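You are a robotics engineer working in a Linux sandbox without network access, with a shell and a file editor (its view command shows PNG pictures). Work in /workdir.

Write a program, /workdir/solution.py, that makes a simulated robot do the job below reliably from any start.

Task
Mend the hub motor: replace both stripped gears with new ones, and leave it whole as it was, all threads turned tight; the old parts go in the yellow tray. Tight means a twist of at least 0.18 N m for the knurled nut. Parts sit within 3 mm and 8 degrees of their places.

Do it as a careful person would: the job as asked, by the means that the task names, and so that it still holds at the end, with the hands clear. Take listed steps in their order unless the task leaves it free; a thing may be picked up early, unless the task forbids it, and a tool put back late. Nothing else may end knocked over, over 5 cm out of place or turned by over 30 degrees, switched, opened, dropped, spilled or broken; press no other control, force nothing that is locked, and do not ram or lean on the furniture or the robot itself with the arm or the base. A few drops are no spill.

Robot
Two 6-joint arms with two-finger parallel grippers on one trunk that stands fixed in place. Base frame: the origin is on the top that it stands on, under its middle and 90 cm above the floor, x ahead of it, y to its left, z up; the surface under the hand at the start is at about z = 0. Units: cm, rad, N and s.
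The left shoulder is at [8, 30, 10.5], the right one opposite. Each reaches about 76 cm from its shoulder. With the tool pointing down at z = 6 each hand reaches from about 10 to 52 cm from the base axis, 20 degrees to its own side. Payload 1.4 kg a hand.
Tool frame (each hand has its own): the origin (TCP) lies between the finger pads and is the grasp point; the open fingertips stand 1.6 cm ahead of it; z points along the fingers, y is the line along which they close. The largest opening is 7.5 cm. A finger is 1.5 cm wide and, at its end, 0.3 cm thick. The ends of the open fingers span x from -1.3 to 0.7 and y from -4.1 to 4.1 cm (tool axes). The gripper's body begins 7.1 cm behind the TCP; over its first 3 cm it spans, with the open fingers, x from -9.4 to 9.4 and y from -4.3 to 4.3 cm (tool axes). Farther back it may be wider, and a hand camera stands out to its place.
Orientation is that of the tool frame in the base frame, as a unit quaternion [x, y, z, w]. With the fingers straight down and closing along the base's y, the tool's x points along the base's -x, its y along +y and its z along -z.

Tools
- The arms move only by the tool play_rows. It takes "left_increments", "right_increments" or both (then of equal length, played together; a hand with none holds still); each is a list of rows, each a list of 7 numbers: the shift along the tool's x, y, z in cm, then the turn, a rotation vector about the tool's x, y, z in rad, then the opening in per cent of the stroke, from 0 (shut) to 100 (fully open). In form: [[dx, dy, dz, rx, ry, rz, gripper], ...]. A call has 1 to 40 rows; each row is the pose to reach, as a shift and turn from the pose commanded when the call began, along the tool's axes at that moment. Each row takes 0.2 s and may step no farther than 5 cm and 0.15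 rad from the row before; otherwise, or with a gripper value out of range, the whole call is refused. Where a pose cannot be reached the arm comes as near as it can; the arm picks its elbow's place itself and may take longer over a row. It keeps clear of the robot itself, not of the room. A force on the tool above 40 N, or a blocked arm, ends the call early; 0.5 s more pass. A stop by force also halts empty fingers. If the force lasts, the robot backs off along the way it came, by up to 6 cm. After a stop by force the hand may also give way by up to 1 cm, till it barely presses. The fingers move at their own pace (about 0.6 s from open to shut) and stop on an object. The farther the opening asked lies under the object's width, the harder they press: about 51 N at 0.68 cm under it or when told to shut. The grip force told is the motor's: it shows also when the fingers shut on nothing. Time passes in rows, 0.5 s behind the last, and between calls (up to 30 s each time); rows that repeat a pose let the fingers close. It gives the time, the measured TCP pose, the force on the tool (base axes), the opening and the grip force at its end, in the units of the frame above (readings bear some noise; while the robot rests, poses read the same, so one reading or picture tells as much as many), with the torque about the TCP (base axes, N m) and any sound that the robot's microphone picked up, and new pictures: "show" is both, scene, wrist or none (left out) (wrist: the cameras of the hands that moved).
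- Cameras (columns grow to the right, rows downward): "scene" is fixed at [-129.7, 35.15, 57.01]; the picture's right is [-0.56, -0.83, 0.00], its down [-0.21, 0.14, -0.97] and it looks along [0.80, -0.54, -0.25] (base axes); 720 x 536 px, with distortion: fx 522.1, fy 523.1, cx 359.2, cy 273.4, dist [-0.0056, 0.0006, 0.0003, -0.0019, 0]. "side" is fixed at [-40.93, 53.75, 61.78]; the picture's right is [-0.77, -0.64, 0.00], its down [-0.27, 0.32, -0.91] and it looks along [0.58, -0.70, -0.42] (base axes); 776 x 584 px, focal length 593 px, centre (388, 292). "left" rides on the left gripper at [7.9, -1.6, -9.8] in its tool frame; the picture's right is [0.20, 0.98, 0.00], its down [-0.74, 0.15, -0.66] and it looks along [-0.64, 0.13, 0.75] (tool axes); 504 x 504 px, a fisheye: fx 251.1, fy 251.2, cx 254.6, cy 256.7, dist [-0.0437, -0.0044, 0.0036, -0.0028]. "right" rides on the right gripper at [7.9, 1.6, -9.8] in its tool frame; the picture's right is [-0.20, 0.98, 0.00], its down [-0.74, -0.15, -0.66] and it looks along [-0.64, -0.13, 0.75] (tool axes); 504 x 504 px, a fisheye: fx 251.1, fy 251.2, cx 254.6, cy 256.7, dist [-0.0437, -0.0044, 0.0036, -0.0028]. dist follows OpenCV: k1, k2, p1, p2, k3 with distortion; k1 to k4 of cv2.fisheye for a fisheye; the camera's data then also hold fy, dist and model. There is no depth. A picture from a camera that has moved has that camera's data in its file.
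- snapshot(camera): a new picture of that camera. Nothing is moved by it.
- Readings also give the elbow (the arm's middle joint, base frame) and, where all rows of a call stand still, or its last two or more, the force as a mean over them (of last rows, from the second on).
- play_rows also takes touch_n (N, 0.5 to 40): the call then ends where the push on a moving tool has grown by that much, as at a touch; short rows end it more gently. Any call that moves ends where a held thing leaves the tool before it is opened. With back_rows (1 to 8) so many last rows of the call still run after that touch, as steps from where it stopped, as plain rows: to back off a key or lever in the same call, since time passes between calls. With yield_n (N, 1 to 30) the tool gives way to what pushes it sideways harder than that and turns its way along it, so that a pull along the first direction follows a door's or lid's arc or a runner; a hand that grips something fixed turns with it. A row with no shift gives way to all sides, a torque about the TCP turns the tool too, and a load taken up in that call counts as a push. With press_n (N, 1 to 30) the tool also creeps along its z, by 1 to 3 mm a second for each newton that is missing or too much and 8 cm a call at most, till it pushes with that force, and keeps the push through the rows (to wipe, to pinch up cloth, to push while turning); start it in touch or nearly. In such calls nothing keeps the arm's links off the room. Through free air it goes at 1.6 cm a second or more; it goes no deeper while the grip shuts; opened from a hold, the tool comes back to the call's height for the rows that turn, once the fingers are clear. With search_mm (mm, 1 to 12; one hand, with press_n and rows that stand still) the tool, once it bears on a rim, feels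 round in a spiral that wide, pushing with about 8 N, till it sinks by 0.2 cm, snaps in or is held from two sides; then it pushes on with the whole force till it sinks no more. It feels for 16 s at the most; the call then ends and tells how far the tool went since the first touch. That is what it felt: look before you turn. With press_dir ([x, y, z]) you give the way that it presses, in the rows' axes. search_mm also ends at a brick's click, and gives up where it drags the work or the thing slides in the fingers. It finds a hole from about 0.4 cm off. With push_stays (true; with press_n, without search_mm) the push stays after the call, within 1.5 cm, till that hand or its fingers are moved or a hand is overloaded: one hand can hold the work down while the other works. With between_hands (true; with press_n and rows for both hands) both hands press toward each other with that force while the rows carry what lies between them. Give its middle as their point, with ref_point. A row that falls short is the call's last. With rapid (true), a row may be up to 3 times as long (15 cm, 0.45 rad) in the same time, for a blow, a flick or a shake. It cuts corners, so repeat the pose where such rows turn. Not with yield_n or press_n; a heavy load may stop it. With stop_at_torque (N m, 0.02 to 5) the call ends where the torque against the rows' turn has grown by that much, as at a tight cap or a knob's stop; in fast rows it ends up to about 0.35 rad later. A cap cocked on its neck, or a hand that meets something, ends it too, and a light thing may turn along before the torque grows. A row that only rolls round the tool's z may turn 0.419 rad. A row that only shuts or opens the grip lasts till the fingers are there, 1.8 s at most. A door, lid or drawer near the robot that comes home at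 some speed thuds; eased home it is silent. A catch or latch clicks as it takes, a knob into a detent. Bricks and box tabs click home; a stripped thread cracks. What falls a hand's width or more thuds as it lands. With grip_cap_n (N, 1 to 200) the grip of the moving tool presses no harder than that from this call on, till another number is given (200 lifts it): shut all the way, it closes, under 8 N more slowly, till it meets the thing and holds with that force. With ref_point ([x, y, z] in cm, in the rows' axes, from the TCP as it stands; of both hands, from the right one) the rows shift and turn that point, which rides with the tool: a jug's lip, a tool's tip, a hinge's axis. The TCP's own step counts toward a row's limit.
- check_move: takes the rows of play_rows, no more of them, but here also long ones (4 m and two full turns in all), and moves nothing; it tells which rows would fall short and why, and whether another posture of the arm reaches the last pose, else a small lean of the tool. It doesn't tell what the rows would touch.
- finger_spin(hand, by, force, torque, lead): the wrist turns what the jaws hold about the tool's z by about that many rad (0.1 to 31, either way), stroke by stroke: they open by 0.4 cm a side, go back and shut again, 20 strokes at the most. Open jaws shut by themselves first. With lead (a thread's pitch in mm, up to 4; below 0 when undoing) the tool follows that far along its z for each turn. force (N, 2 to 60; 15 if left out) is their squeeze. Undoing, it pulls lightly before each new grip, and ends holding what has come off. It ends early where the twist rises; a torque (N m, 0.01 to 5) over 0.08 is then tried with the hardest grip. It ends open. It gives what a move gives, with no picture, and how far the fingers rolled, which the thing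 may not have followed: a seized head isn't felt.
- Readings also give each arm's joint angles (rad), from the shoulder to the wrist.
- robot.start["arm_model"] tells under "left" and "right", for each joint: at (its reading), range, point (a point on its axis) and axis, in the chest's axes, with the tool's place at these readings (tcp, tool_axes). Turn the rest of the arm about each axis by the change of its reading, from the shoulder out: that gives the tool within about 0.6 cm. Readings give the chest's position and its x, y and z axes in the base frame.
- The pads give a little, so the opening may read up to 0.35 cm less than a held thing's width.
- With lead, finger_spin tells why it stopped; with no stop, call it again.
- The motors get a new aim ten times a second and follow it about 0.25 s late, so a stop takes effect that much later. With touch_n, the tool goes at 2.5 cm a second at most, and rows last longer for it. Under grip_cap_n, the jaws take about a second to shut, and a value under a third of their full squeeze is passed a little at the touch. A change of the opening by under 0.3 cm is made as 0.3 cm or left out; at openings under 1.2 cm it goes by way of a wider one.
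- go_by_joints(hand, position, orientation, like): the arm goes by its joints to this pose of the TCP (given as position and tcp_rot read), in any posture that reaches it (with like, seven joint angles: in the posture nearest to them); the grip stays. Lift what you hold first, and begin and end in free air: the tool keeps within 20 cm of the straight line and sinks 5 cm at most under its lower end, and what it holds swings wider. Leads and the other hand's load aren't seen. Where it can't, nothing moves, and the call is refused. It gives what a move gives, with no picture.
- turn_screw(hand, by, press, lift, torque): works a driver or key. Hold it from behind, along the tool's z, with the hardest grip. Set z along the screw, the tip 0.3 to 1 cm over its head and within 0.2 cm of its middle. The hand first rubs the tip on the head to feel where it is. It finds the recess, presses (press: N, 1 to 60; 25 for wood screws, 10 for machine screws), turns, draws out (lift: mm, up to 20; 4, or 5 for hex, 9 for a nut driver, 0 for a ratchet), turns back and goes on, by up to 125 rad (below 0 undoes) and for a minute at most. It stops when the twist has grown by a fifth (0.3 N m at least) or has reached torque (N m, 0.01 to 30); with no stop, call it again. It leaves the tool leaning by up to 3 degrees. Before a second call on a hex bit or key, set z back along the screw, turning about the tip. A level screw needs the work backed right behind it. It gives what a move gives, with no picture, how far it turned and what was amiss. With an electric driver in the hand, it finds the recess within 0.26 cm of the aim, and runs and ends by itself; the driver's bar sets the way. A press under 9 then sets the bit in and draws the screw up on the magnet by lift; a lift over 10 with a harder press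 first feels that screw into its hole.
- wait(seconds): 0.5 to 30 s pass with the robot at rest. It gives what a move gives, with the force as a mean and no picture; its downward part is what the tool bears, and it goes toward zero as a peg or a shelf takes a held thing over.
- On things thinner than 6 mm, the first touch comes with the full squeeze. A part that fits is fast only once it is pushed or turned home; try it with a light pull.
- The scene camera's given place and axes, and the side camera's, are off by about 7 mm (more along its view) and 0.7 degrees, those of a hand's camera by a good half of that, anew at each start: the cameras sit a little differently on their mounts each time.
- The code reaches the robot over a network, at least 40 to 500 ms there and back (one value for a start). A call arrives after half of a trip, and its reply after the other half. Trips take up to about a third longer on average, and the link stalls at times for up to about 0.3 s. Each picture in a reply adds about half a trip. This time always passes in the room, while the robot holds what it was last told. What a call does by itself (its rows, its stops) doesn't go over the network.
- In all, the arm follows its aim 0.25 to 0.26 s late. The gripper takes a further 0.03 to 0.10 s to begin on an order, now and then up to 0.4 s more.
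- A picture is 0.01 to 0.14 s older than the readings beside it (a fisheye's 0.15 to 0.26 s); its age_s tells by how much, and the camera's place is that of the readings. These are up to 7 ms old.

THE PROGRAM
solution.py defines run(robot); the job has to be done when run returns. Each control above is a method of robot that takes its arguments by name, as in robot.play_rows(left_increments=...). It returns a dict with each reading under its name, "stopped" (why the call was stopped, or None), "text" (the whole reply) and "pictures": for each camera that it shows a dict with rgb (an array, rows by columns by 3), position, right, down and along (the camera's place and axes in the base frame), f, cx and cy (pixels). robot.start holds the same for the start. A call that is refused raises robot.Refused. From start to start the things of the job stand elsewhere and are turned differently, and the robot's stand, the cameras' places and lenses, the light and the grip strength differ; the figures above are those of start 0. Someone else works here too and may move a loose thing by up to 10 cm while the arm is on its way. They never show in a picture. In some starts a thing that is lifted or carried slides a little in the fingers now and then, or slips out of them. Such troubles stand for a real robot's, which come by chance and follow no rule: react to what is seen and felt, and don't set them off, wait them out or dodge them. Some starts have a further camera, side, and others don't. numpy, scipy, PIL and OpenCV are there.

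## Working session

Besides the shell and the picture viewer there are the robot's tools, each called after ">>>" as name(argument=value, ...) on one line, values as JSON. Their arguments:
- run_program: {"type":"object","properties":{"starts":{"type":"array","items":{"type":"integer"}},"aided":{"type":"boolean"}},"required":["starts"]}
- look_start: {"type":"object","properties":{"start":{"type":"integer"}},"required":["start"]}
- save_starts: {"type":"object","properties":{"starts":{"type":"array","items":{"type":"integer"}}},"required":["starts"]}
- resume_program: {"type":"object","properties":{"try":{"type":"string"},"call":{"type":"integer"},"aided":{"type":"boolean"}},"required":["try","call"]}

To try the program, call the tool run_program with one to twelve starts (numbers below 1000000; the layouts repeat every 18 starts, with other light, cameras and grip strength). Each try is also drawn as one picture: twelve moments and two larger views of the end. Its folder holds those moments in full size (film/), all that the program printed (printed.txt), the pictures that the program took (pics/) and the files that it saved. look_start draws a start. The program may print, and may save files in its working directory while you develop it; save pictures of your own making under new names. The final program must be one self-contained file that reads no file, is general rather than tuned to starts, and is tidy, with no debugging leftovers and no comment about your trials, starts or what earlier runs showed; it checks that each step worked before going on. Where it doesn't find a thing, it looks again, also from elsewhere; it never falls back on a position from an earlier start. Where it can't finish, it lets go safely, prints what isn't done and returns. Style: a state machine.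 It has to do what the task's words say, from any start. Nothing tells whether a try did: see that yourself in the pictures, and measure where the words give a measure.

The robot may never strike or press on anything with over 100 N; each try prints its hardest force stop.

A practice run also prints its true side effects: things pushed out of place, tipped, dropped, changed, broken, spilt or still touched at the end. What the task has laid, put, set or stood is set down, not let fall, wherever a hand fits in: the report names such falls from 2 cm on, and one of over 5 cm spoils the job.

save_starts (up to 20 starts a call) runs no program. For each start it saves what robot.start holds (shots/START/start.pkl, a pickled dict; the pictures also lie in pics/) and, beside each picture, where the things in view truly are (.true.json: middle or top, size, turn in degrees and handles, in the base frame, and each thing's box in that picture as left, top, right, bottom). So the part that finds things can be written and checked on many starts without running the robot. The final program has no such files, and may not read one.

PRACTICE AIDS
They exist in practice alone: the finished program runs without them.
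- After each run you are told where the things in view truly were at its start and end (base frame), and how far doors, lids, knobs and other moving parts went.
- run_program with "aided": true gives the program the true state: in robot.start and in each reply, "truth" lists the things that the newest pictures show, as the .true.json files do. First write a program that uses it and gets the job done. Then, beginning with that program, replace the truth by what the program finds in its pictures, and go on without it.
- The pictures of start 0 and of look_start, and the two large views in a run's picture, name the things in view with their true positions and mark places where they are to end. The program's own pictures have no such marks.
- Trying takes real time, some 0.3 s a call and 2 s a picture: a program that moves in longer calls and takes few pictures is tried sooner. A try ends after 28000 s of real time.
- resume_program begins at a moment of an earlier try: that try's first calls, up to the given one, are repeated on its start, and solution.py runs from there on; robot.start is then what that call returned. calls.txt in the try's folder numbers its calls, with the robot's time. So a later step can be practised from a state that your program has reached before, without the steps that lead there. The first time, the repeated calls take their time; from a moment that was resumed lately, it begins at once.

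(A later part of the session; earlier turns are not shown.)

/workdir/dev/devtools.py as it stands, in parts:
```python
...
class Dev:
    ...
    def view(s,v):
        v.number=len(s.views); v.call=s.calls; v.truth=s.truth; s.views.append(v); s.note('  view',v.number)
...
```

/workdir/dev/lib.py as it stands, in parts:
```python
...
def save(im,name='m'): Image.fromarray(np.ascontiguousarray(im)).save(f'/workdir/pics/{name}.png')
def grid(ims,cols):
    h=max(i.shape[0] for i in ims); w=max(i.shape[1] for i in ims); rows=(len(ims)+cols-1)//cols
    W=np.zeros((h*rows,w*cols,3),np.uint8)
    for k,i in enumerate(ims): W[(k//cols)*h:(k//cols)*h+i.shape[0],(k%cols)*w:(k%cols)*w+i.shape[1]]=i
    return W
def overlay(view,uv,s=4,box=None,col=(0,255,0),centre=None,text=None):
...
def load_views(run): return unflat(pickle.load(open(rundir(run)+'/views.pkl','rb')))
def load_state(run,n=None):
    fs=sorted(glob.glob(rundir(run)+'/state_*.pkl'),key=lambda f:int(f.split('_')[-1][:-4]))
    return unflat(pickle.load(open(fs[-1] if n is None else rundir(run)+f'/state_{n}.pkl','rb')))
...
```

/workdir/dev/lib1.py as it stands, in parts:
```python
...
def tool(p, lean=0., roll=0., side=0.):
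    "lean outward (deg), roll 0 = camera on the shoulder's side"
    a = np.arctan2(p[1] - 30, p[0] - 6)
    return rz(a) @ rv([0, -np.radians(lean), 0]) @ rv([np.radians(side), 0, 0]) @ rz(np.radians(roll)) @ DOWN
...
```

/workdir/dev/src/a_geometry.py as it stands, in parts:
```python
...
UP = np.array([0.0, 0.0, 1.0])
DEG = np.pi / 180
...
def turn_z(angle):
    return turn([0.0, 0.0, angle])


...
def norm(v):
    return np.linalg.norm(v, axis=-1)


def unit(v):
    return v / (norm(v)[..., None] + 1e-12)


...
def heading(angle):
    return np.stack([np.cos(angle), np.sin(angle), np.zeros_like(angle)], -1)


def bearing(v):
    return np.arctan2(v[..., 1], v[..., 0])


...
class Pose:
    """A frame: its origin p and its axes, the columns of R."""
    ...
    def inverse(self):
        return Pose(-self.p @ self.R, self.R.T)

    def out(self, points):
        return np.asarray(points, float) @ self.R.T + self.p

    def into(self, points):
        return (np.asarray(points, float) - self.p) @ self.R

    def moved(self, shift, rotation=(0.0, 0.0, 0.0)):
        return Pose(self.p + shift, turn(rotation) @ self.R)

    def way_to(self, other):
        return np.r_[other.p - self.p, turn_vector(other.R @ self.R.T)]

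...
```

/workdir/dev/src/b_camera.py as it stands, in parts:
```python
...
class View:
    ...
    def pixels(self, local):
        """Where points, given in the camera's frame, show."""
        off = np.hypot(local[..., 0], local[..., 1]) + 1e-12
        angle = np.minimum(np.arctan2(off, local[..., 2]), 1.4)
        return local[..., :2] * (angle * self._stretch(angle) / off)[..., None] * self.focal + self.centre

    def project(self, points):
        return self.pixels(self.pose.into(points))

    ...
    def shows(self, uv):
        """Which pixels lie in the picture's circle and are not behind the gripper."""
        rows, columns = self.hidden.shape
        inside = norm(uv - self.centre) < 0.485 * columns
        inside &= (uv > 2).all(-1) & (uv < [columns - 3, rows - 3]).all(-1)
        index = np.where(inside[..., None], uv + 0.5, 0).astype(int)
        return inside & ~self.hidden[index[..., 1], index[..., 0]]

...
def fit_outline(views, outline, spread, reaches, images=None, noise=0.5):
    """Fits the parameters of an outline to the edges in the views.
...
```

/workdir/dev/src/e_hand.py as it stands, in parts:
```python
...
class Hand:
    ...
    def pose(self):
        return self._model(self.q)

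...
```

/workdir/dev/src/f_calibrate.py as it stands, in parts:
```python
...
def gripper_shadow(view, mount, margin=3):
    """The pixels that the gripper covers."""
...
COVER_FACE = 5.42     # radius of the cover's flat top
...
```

View /workdir/pics/m.png

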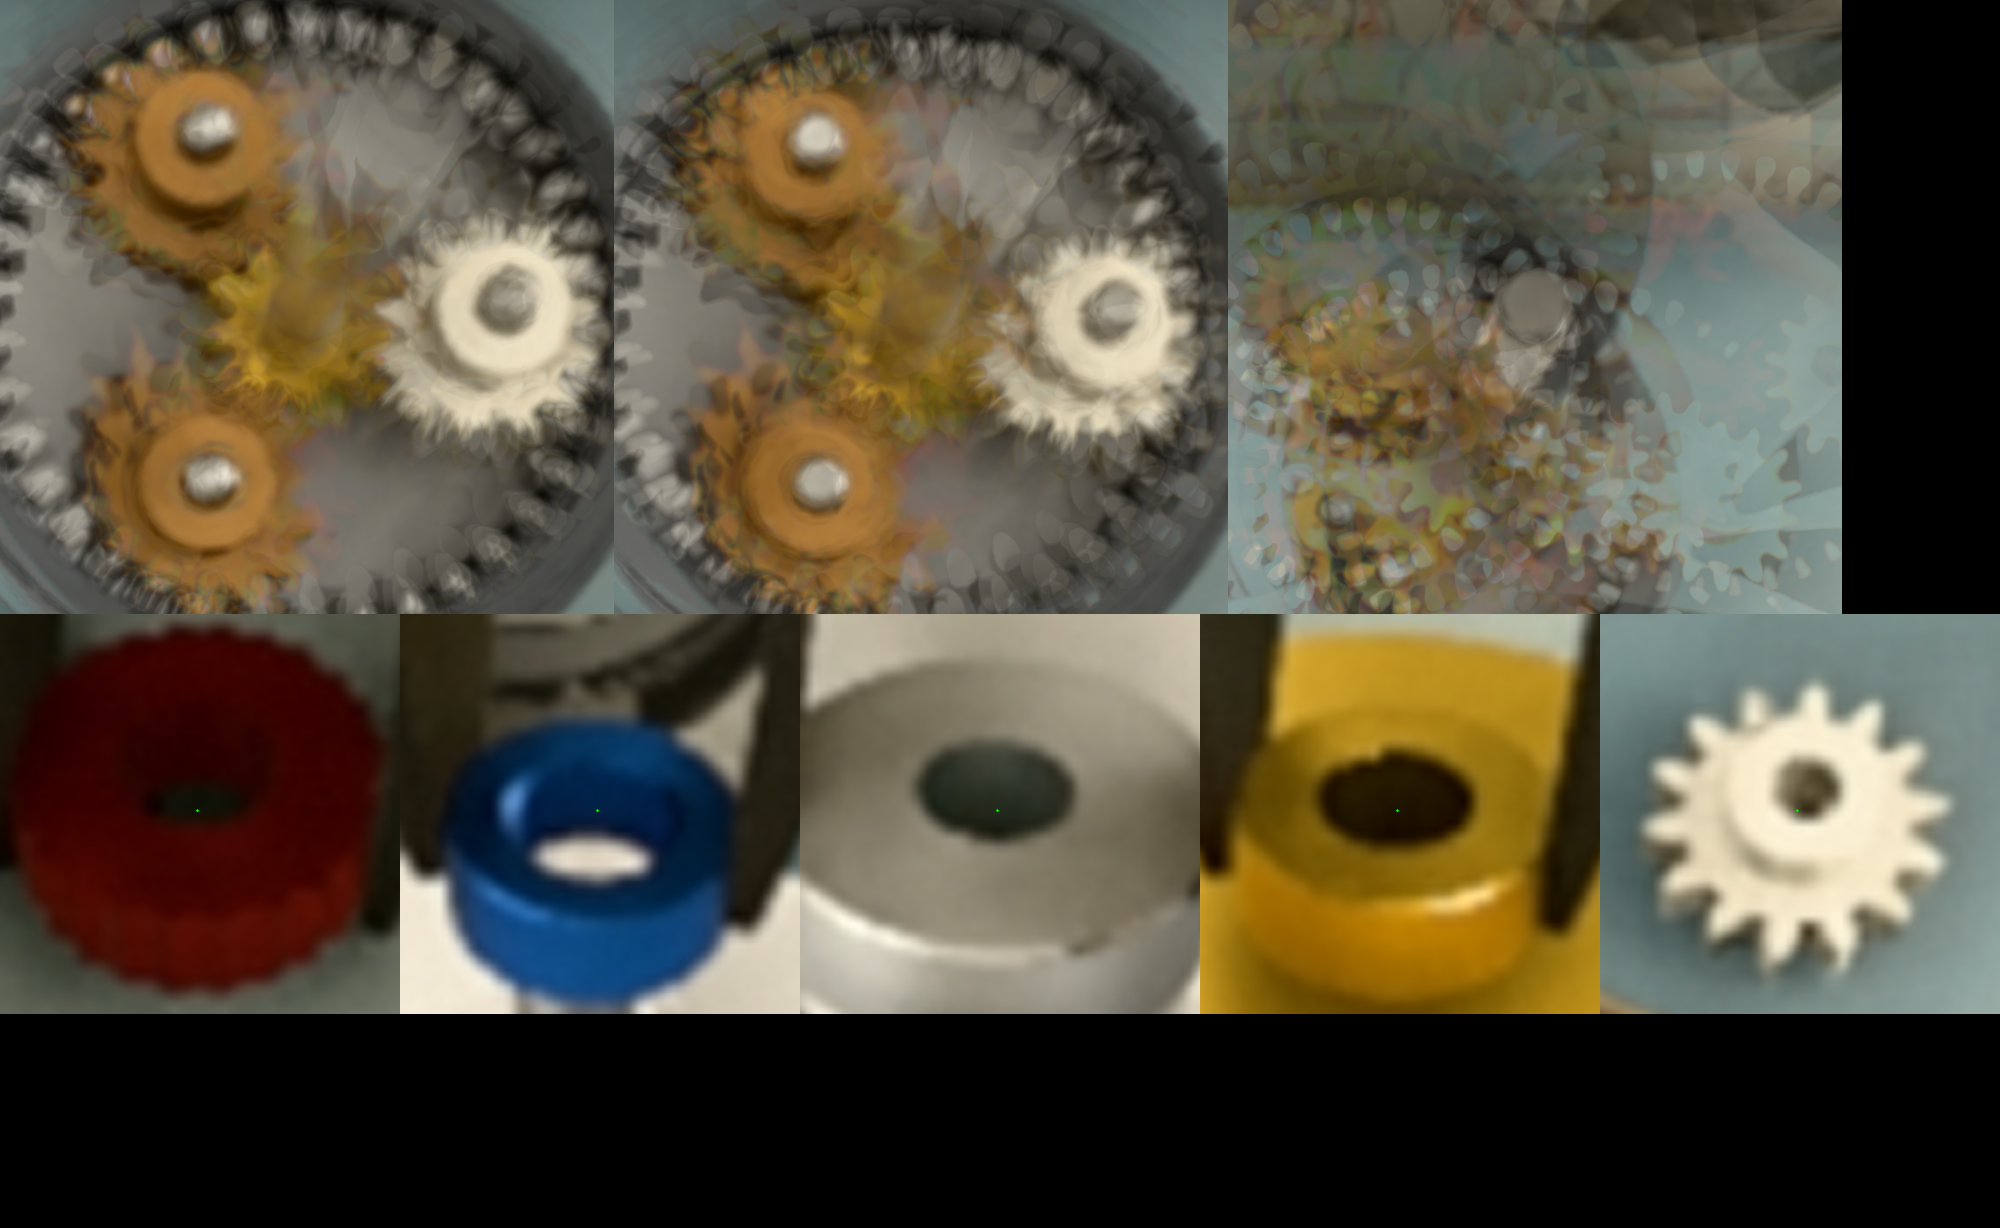

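```bash
cd /workdir/dev; cat > src/g_shapes.py <<'E'


# ---------------------------------------------------------------- the parts' shapes

ALWAYS, NEAR, FAR = 0, 1, -1
PIN_CIRCLE = 3.0
PLANET_TEETH, RING_TEETH = 14, 38


def circle(radius, z, side=ALWAYS, sign=0, middle=(0, 0, 0), hollow=False):
    """Edge points, each as a row: place, direction along, direction out of the material, side, sign.

    side tells whether an edge counts always, or only where its wall faces the camera (NEAR) or not (FAR);
    sign is 1 where the material is brighter than what lies beside it, and 0 where it may be either.
    """
    count = int(np.clip(14 * radius + 8, 10, 60))
    angles = np.arange(count) * 2 * np.pi / count
    return np.c_[np.add(middle, radius * heading(angles) + z * UP), heading(angles + np.pi / 2),
                 heading(angles) * (-1 if hollow else 1), np.tile([side, sign], (count, 1))]


def flanks(count, first, root, tip, z, side):
    """Edge points on the flanks of teeth; root and tip are each a radius and half the tooth's width there."""
    rows = []
    for angle in first + np.arange(count) * 2 * np.pi / count:
        for hand in (-1, 1):
            start, end = (turn_z(angle) @ [radius, hand * half, z] for radius, half in (root, tip))
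            along = unit(end - start)
            outward = np.cross(UP, along) * hand * np.sign(tip[0] - root[0])
            rows += [[*(start + share * (end - start)), *along, *outward, side, 1] for share in (0.4, 0.7)]
    return np.array(rows)


class Shape:
    """A part as a stack of drums (radius, bottom, top) about its z axis, and the edges by which it is seen."""

    def __init__(self, drums, edges, period=None):
        self.drums, self.edges, self.period = np.array(drums, float), np.vstack(edges), period
        self.radius, self.height = self.drums[:, 0].max(), self.drums[:, 2].max()
        self.hub, self.shoulder = self.drums[-1, :2]

    def hides(self, points, eye):
        """Which points (in the part's frame) lie behind it for the eye."""
        way = eye - points
        hidden = np.zeros(len(points), bool)
        nearest = -(points[:, :2] * way[:, :2]).sum(1) / ((way[:, :2] ** 2).sum(1) + 1e-9)
        for radius, bottom, top in self.drums:
            ends = np.sort((np.array([bottom + 0.03, top - 0.03]) - points[:, 2:]) / (way[:, 2:] + 1e-9), 1)
            share = np.clip(nearest, np.maximum(ends[:, 0], 0), ends[:, 1])
            hidden |= (ends[:, 1] > 0) & (norm((points + share[:, None] * way)[:, :2]) < radius - 0.05)
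        return hidden

    def outline(self, pose, view, screens=()):
        """The part's edges for fit_outline; screens are (shape, pose) of things that may stand before it."""
        points, along, outward, (side, sign) = self.edges[:, :3], self.edges[:, 3:6], self.edges[:, 6:9], self.edges[:, 9:].T
        eye = pose.into(view.pose.p)
        facing = (outward * unit(eye - points)).sum(1)
        counts = np.select([side == NEAR, side == FAR], [facing > 0.15, facing < 0.05], True) & ~self.hides(points, eye)
        counts &= (eye[2] > points[:, 2]) | (facing > 0)
        for shape, place in screens:
            counts &= ~shape.hides(place.into(pose.out(points)), place.into(view.pose.p))
        seen = view.pose.inverse() @ pose
        return seen.out(points), along @ seen.R.T, outward @ seen.R.T, counts, sign

    def fit(self, views, pose, spread, reaches=(4, 3, 2, 1.5), axes=None, screens=()):
        """The pose that fits the pictures, and the share of the edges found. spread: shifts and turns in the axes."""
        axes = np.eye(3) if axes is None else axes
        grip = Pose([0, 0, (self.shoulder + self.height) / 2])

        def placed(x):
            return (pose @ grip).moved(axes @ x[:3], axes @ x[3:]) @ grip.inverse()

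        x, share, count = fit_outline(views, lambda x, view: self.outline(placed(x), view, screens), spread, reaches)
        return placed(x), share if count >= 12 else 0.0


PINS = PIN_CIRCLE * heading(np.arange(3) * 2 * np.pi / 3)
NUT = Shape([(1.45, 0, 1.06)], [circle(1.45, 1.06), circle(1.45, 0, NEAR), circle(0.6, 1.06, hollow=True)])
SPACER = Shape([(1.17, 0, 1.0)], [circle(1.15, 1.0), circle(1.17, 0, NEAR), circle(0.65, 1.0, hollow=True)])
COVER = Shape([(5.8, 0, 1.6), (COVER_FACE, 1.6, 2.4), (1.82, 2.4, 3.6)],
              [circle(COVER_FACE, 2.4), circle(5.8, 0, NEAR), circle(1.82, 3.62), circle(0.65, 3.62, hollow=True)])
RETAINER = Shape([(3.9, 0, 0.3), (1.22, 0.3, 1.3)],
                 [circle(3.9, 0.3, FAR), circle(3.9, 0, NEAR), circle(1.22, 1.3), circle(1.22, 0.3, NEAR),
                  circle(0.65, 1.3, hollow=True)] + [circle(0.42, 0.3, middle=pin, hollow=True) for pin in PINS],
                 2 * np.pi / 3)
GEAR = Shape([(1.45, 0, 1.0), (1.0, 1.0, 2.0)],
             [circle(1.0, 2.0), circle(0.4, 2.0, sign=1, hollow=True), flanks(PLANET_TEETH, 0, (1.45, 0.22), (1.95, 0.07), 1.0, FAR)],
             2 * np.pi / PLANET_TEETH)
AXLE = Shape([(0.7, 6.4, 12.9)], [circle(0.55, 12.85)])
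SHELL = Shape([(6.2, 1.6, 5.4)],
              [circle(5.8, 6.8, FAR), circle(5.1, 6.8, hollow=True), flanks(RING_TEETH, 0, (5.05, 0.22), (4.5, 0.08), 6.4, ALWAYS)])
E
cat >> lib.py <<'E'
def show(v,shape,pose,s=5,box=400,screens=(),text=None):
    p,_,_,ok,_=shape.outline(pose,v,screens); uv=v.pixels(p); ok=ok&v.shows(uv)
    return overlay(v,uv[ok],s,box,centre=v.project(pose.out([0,0,shape.height/2+(3.7 if shape is SHELL else 0)])),text=text)
def tilt(P): return np.degrees(np.arccos(np.clip(P.R[2,2],-1,1)))
def yaw(P): return np.degrees(bearing(P.R[:,0]))
E
cat > f12.py <<'E'
from lib import *
V10=load_views('010'); V9=load_views('009'); V6=load_views('006'); S=load_state('010'); face=S['face']; b=face[2]-9.2; m=S['hand'].mount
for v in V6: v.hidden=gripper_shadow(v,m)
M=Pose([31.98,6.38,b],turn_z(-90*DEG)); ims=[]
sc=[(AXLE,M)]+[(Shape([(2,0,1),(1,1,2)],[circle(1,1)]),M@Pose(p+[0,0,5.4])) for p in PINS]
for v in V10[8:]:
    P,s=SHELL.fit([v],M,[.1,.1,.01,1e-4,1e-4,.02],(3,2,1.5),screens=sc); print('shell',P.p,round(yaw(P),2),round(s,2))
ims+=[show(v,SHELL,P,2.7,400,sc)]
P,s=SHELL.fit(V10[8:],M,[.1,.1,.1,.01,.01,.02],(3,2,1.5),screens=sc); print('shell all',P.p,yaw(P),tilt(P),s)
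for g,y in (([23.63,15,b+1.2],-175),([38.3,15.9,b+1.2],86)):
    G,s=GEAR.fit(V6[1:13],Pose(g,turn_z((y+180/14)*DEG)),[.1,.1,.1,.02,.02,.05]); print('gear',G.p,yaw(G)-180/14,tilt(G),s)
    for v in V6[1:13]:
        P,s=GEAR.fit([v],G,[.1,.1,.01,1e-4,1e-4,.05],(2,1.5)); print('   ',(P.p-G.p)[:2]*10,round(yaw(P)-yaw(G),1),round(s,2),end='')
    print(); ims.append(show(V6[6 if y<0 else 7],GEAR,G,7))
for sh,VV,k0,ks,P in [(NUT,V9,1,[0,1],Pose([22.2,35.8,b])),(SPACER,V9,6,[6,7,8,9],Pose([32,6.38,b+10.4])),(COVER,V9,14,[14,15,16,17,18,19],Pose([32,6.38,b+6.8])),(RETAINER,V10,2,[2,3,4,5,6],Pose([32,6.38,b+7.4],M.R))]:
    H=VV[k0].tool.inverse()@P
    for k in ks:
        v=VV[k]; P,s=sh.fit([v],v.tool@H,[.2,.1,.03,.02,.03,.05],axes=v.tool.R); w=H.way_to(v.tool.inverse()@P); print(k,w[:3]*10,np.degrees(w[3:]),round(s,2),(v.tool.inverse()@P).out([0,0,sh.height-.5]))
        if k in (ks[0],ks[-1]): ims.append(show(v,sh,P,6 if sh.radius<2 else 2))
save(grid(ims,4))
E
python f12.py
```

```text
shell [31.99  6.42 -0.42] -89.31 0.7
shell [31.95  6.41 -0.42] -89.37 0.77
shell [31.99  6.39 -0.42] -89.38 0.7
shell [31.98  6.4  -0.42] -89.35 0.63
shell [31.96  6.39 -0.42] -89.44 0.6
shell [31.98  6.41 -0.42] -89.44 0.67
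shell [32.    6.38 -0.42] -89.31 0.66
shell [31.97  6.4  -0.42] -89.38 0.77
shell all [31.94  6.4  -0.43] -89.37416950549087 0.37770829031958647 0.6671907756813418
gear [23.65 14.99  0.88] -174.61134191090272 0.7446923705790379 0.7676767676767676
    [-0.06 -0.14] -0.1 0.87    [0.01 0.15] -0.1 0.75    [-0.12 -0.02] -0.0 0.77    [ 0.01 -0.2 ] -0.1 0.73    [0.17 0.12] -0.0 0.74    [-0.03  0.03] -0.3 0.78    [ 0.03 -0.06] 0.3 0.77    [-0.13  0.24] 0.2 0.79    [0. 0.] 0.0 0.0    [-0.02  0.11] 0.2 0.78    [0.15 0.08] 0.2 0.75    [ 0.15 -0.27] -0.1 0.81
gear [38.22 16.03  0.84] 86.39242211090878 1.1298839120203994 0.769927536231884
    [0.01 0.03] 0.1 0.82    [ 0.09 -0.03] -0.1 0.71    [-0.1   0.06] -0.8 0.73    [-0.3  -0.09] -2.2 0.62    [0.1  0.24] 0.5 0.95    [-0.   -0.03] -0.6 0.0    [-0.07 -0.05] 0.3 0.86    [-0.33  0.63] -0.0 0.85    [0. 0.] 0.0 0.0    [0.01 0.22] 0.7 0.77    [-0.06  0.02] -0.0 0.87    [ 0.11 -0.19] 0.0 0.75
0 [-0.16  1.78 -0.11] [ 0.   -0.36 -0.03] 0.57 [-0.14  0.04  0.96]
1 [-0.18  1.54 -0.14] [-0.21  0.15 -0.02] 0.59 [-0.14  0.01  0.96]
6 [-0.24 -0.25 -0.1 ] [-0.27  0.19  0.49] 0.54 [0.2  0.01 1.24]
7 [0.12 0.15 0.05] [-0.18 -0.18  0.24] 0.62 [0.24 0.05 1.25]
8 [-0.18 -0.64  0.  ] [-0.21  0.25  0.28] 0.66 [ 0.21 -0.03  1.25]
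9 [-0.21 -0.51  0.08] [-0.06 -1.48  0.13] 0.71 [ 0.22 -0.02  1.25]
14 [ 0.09 -0.47 -0.15] [ 0.15  0.34 -0.21] 0.85 [0.13 0.01 0.98]
15 [ 0.14 -0.52 -0.22] [ 0.17  0.38 -0.25] 0.8 [0.13 0.01 0.97]
16 [ 0.22 -0.57 -0.3 ] [ 0.22  0.48 -0.26] 0.86 [0.13 0.   0.96]
17 [ 0.56 -0.61  0.27] [0.81 0.16 1.82] 0.78 [0.18 0.   1.02]
18 [ 0.51 -0.46  0.53] [1.07 0.26 4.05] 0.85 [ 0.17 -0.    1.04]
19 [ 0.22 -0.35  0.3 ] [-1.04 -0.44 -2.55] 0.76 [ 0.18 -0.01  1.01]
2 [-0.07 -0.96  0.14] [0.51 0.16 0.56] 0.49 [0.15 0.   1.14]
3 [ 0.25 -0.99 -0.02] [-0.08  0.76 -0.71] 0.57 [ 0.18 -0.    1.13]
4 [ 0.17 -0.96  0.18] [ 0.06  0.53 -0.4 ] 0.71 [0.17 0.   1.15]
5 [ 0.14 -0.82  0.22] [-0.24  0.67 -0.82] 0.64 [0.17 0.01 1.15]
6 [-0.03 -0.82  0.26] [-0.63  0.39 -0.42] 0.81 [0.15 0.01 1.15]
```

View /workdir/pics/m.png

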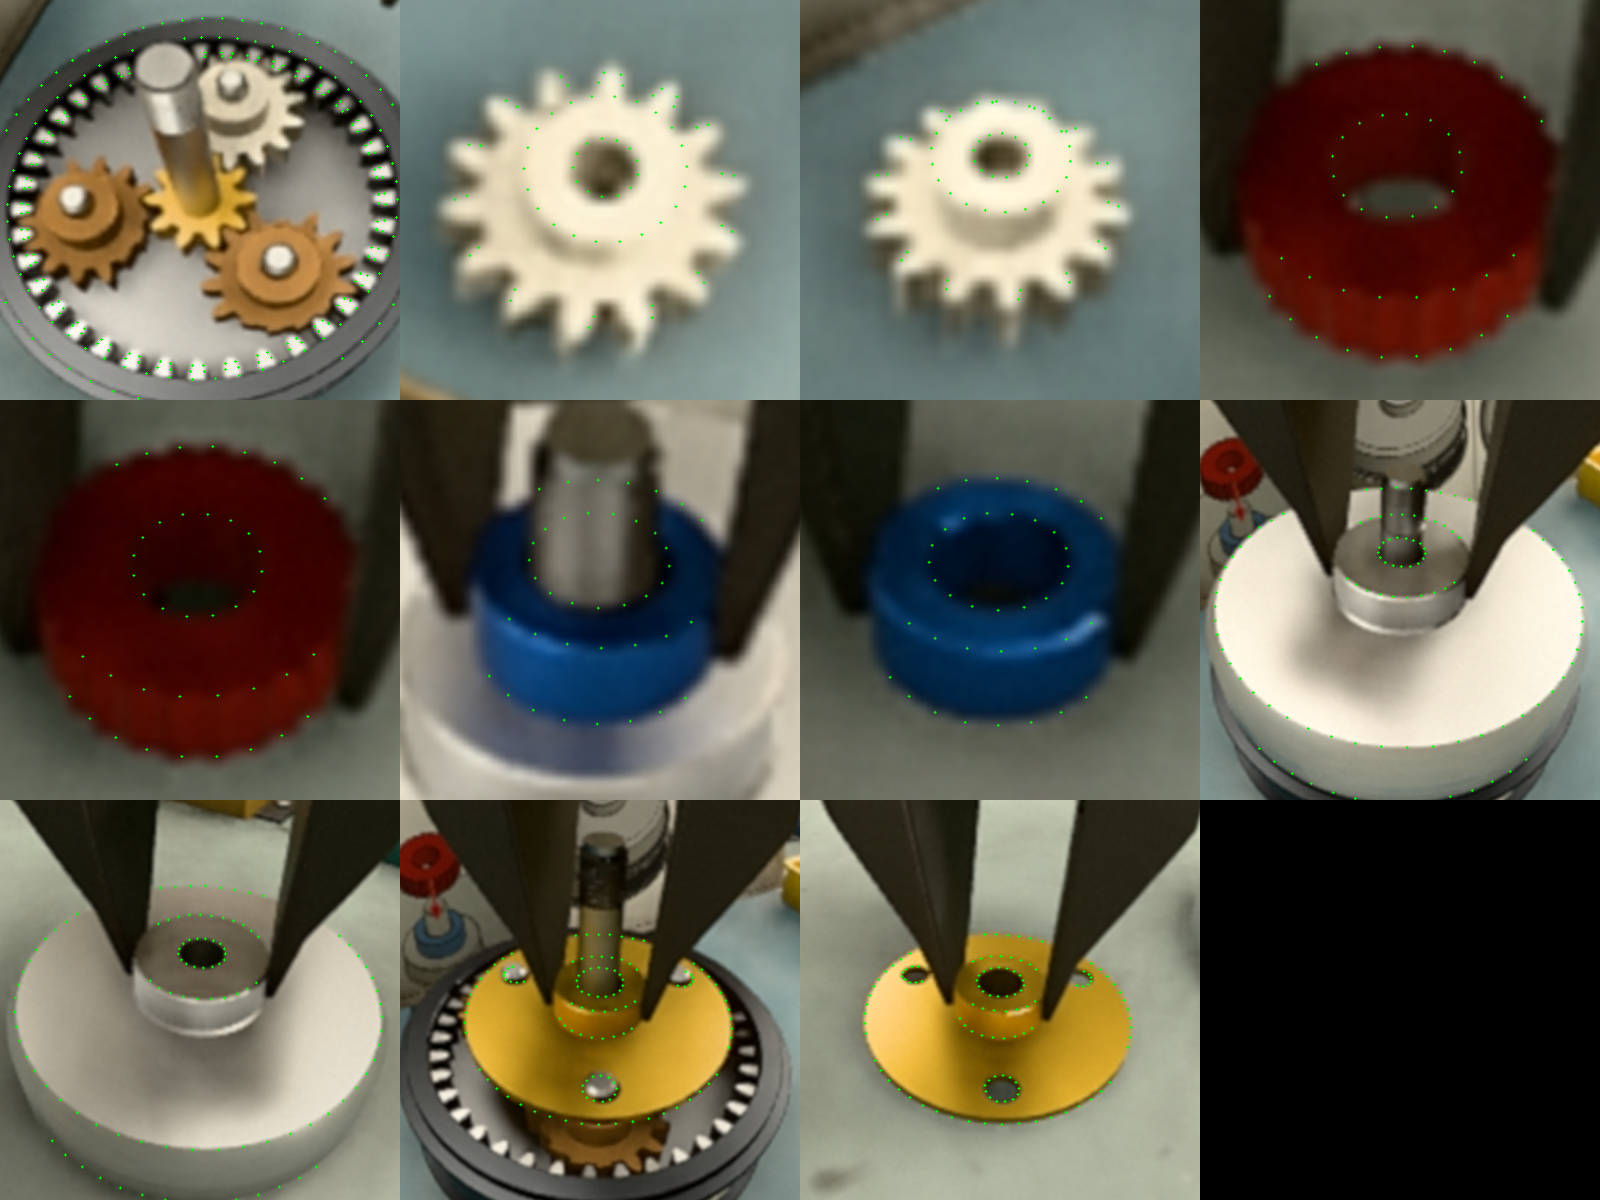

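```bash
cd /workdir/dev; ls; ls src; wc -l src/*; cat src/a_geometry.py src/b_camera.py
```

```text
build.py
devtools.py
e1.py
e2.py
e3.py
e4.py
edge.py
f1.pkl
f1.py
f10.py
f11.py
f12.py
f2.py
f3.pkl
f3.py
f4.py
f5.py
f6.py
f7.py
f8.py
f9.py
geo.py
kfit.py
kin.py
lib.py
lib0.py
lib1.py
m1.py
mont.py
sfm.py
sfm_003_start0.pkl
sfm_003_start3.pkl
src
v.py
x1.py
x2.py
x3.py
x4.py
x5.py
xlib.py
a_geometry.py
b_camera.py
c_map.py
d_chain.py
e_hand.py
f_calibrate.py
g_shapes.py
  108 src/a_geometry.py
  111 src/b_camera.py
  143 src/c_map.py
   69 src/d_chain.py
  146 src/e_hand.py
  162 src/f_calibrate.py
   91 src/g_shapes.py
  830 total
import cv2
import numpy as np
from scipy.ndimage import gaussian_filter1d
from scipy.spatial.transform import Rotation

UP = np.array([0.0, 0.0, 1.0])
DEG = np.pi / 180


class Setback(Exception):
    """A step did not work; the state machine looks again and decides anew."""


class GiveUp(Exception):
    """The job cannot be finished."""


# ---------------------------------------------------------------- geometry

def turn(vector):
    return cv2.Rodrigues(np.asarray(vector, float))[0]


def turn_z(angle):
    return turn([0.0, 0.0, angle])


def turn_vector(matrix):
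    return Rotation.from_matrix(matrix).as_rotvec()


def turn_between(a, b):
    """The shortest turn that takes the unit vector a to b."""
    axis = np.cross(a, b)
    return turn(axis * np.arctan2(norm(axis), a @ b) / (norm(axis) + 1e-12))


def norm(v):
    return np.linalg.norm(v, axis=-1)


def unit(v):
    return v / (norm(v)[..., None] + 1e-12)


def wrap(angle, period=2 * np.pi):
    return (angle + period / 2) % period - period / 2


def heading(angle):
    return np.stack([np.cos(angle), np.sin(angle), np.zeros_like(angle)], -1)


def bearing(v):
    return np.arctan2(v[..., 1], v[..., 0])


def at_height(point, z):
    return np.array([point[0], point[1], z])


def orthonormal(matrix):
    u, _, v = np.linalg.svd(matrix)
    return u @ v


class Pose:
    """A frame: its origin p and its axes, the columns of R."""

    def __init__(self, p, R=None):
        self.p = np.array(p, float)
        self.R = np.eye(3) if R is None else R

    def __matmul__(self, other):
        return Pose(self.out(other.p), self.R @ other.R)

    def inverse(self):
        return Pose(-self.p @ self.R, self.R.T)

    def out(self, points):
        return np.asarray(points, float) @ self.R.T + self.p

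    def into(self, points):
        return (np.asarray(points, float) - self.p) @ self.R

    def moved(self, shift, rotation=(0.0, 0.0, 0.0)):
        return Pose(self.p + shift, turn(rotation) @ self.R)

    def way_to(self, other):
        return np.r_[other.p - self.p, turn_vector(other.R @ self.R.T)]

    def towards(self, other, share):
        way = self.way_to(other) * share
        return self.moved(way[:3], way[3:])


def gauss_newton(residuals, x, steps=6, robust=None):
    """Least squares for x, which is counted in standard deviations of a prior at zero."""
    x = np.array(x, float)
    for _ in range(steps):
        r = residuals(x)
        jacobian = np.stack([residuals(x + d) - r for d in np.eye(len(x)) * 1e-4], 1) / 1e-4
        weighted = jacobian.T / (1 + (r / robust) ** 2) if robust else jacobian.T
        step = np.linalg.solve(weighted @ jacobian + np.eye(len(x)), weighted @ r + x)
        x -= step
        if np.abs(jacobian @ step).max(initial=0) < 0.02:
            break
    return x


# ---------------------------------------------------------------- pictures

class View:
    """A picture of the hand's fisheye camera, with the camera's pose."""

    def __init__(self, picture):
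        self.rgb = np.asarray(picture["rgb"], np.uint8)
        self.focal = np.array([picture["f"], picture.get("fy", picture["f"])])
        self.centre = np.array([picture["cx"], picture["cy"]])
        self.bend = np.array(picture["dist"][:4], float)
        axes = np.stack([picture["right"], picture["down"], picture["along"]], 1)
        self.told = Pose(picture["position"], orthonormal(axes))
        self.pose = self.told
        self.hidden = np.zeros(self.rgb.shape[:2], bool)

    def _stretch(self, angle):
        s, k = angle * angle, self.bend
        return 1 + s * (k[0] + s * (k[1] + s * (k[2] + s * k[3])))

    def pixels(self, local):
        """Where points, given in the camera's frame, show."""
        off = np.hypot(local[..., 0], local[..., 1]) + 1e-12
        angle = np.minimum(np.arctan2(off, local[..., 2]), 1.4)
        return local[..., :2] * (angle * self._stretch(angle) / off)[..., None] * self.focal + self.centre

    def project(self, points):
        return self.pixels(self.pose.into(points))

    def slopes(self, local):
        """Derivatives of pixels() by the points."""
        return np.stack([self.pixels(local + d) - self.pixels(local - d) for d in np.eye(3) * 1e-3], -1) / 2e-3

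    def local_rays(self, uv):
        flat = (np.asarray(uv, float) - self.centre) / self.focal
        angle = off = norm(flat)
        for _ in range(10):
            angle = off / self._stretch(np.minimum(angle, 1.4))
        return np.concatenate([unit(flat) * np.sin(angle)[..., None], np.cos(angle)[..., None]], -1)

    def rays(self, uv):
        return self.local_rays(uv) @ self.pose.R.T

    def on_level(self, uv, z):
        """Where the rays through these pixels meet the level z."""
        rays = self.rays(uv)
        return self.pose.p + rays * ((z - self.pose.p[2]) / np.minimum(rays[..., 2], -1e-3))[..., None]

    def shows(self, uv):
        """Which pixels lie in the picture's circle and are not behind the gripper."""
        rows, columns = self.hidden.shape
        inside = norm(uv - self.centre) < 0.485 * columns
        inside &= (uv > 2).all(-1) & (uv < [columns - 3, rows - 3]).all(-1)
        index = np.where(inside[..., None], uv + 0.5, 0).astype(int)
        return inside & ~self.hidden[index[..., 1], index[..., 0]]

    def colours(self, uv, image=None):
        image = self.rgb.astype(np.float32) if image is None else image
        grid = np.asarray(uv, np.float32)
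        flat = grid.reshape(-1, 2)
        spare = -len(flat) % 512
        rows = np.concatenate([flat, np.zeros((spare, 2), np.float32)]).reshape(-1, 512, 2)
        taken = cv2.remap(image, rows[..., 0], rows[..., 1], cv2.INTER_CUBIC)
        return taken.reshape(len(flat) + spare, -1)[:len(flat)].reshape(grid.shape[:-1] + image.shape[2:])


def find_edges(image, view, uv, normals, reach, sign):
    """The offset, along each normal, of the best edge near it. sign 1: the image falls along the normal."""
    offsets = np.arange(-reach - 2, reach + 2.01, 0.5)
    profile = view.colours(uv[:, None] + offsets[:, None] * normals[:, None], image)
    slope = 2 * gaussian_filter1d(profile.reshape(len(uv), len(offsets), -1), 1.2, axis=1, order=1)
    strength = norm(slope) * (slope.sum(2) * sign[:, None] <= 0)
    nearness = np.exp(-0.5 * (offsets / (reach + 0.5)) ** 2)
    best = (strength * nearness)[:, 3:-3].argmax(1) + 3
    before, peak, after = (strength[np.arange(len(uv)), best + k] for k in (-1, 0, 1))
    found = (peak >= before) & (peak >= after) & (peak > 5)
    return offsets[best] + 0.25 * (before - after) / np.minimum(before - 2 * peak + after, -1e-6), found


def fit_outline(views, outline, spread, reaches, images=None, noise=0.5):
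    """Fits the parameters of an outline to the edges in the views.

    outline(parameters, view) gives, in the camera's frame, points and the directions along and out of the
    outline at them, then which of them count and each edge's sign. spread is the parameters' prior, round zero.
    Returns the parameters, the share of the points that lie on an edge, and their number.
    """
    spread = np.asarray(spread, float)
    images = images or [view.rgb.astype(np.float32) for view in views]
    x = np.zeros(len(spread))
    for reach in reaches:
        seen, counted = [], 0
        for view, image in zip(views, images):
            points, along, outward, counts, sign = outline(x * spread, view)
            uv = view.pixels(points)
            tangents = unit(view.pixels(points + 0.01 * along) - uv)
            normals = tangents[:, ::-1] * [1, -1]
            normals *= np.where(((view.pixels(points + 0.01 * outward) - uv) * normals).sum(1) < 0, -1, 1)[:, None]
            counts = counts & view.shows(uv)
            offset, found = find_edges(image, view, uv, normals, reach, sign)
            found &= counts
            counted += counts.sum()
            seen.append((view, found, (uv + normals * offset[:, None])[found], normals[found]))

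        def residuals(x):
            return np.concatenate([((view.pixels(outline(x * spread, view)[0][found]) - uv) * normals).sum(1)
                                   for view, found, uv, normals in seen]) / noise

        x = gauss_newton(residuals, x, 3, max(0.6, reach / 4) / noise)
    on_edge = int((np.abs(residuals(x)) * noise < 0.9).sum())
    return x * spread, on_edge / max(counted, 1), on_edge
```

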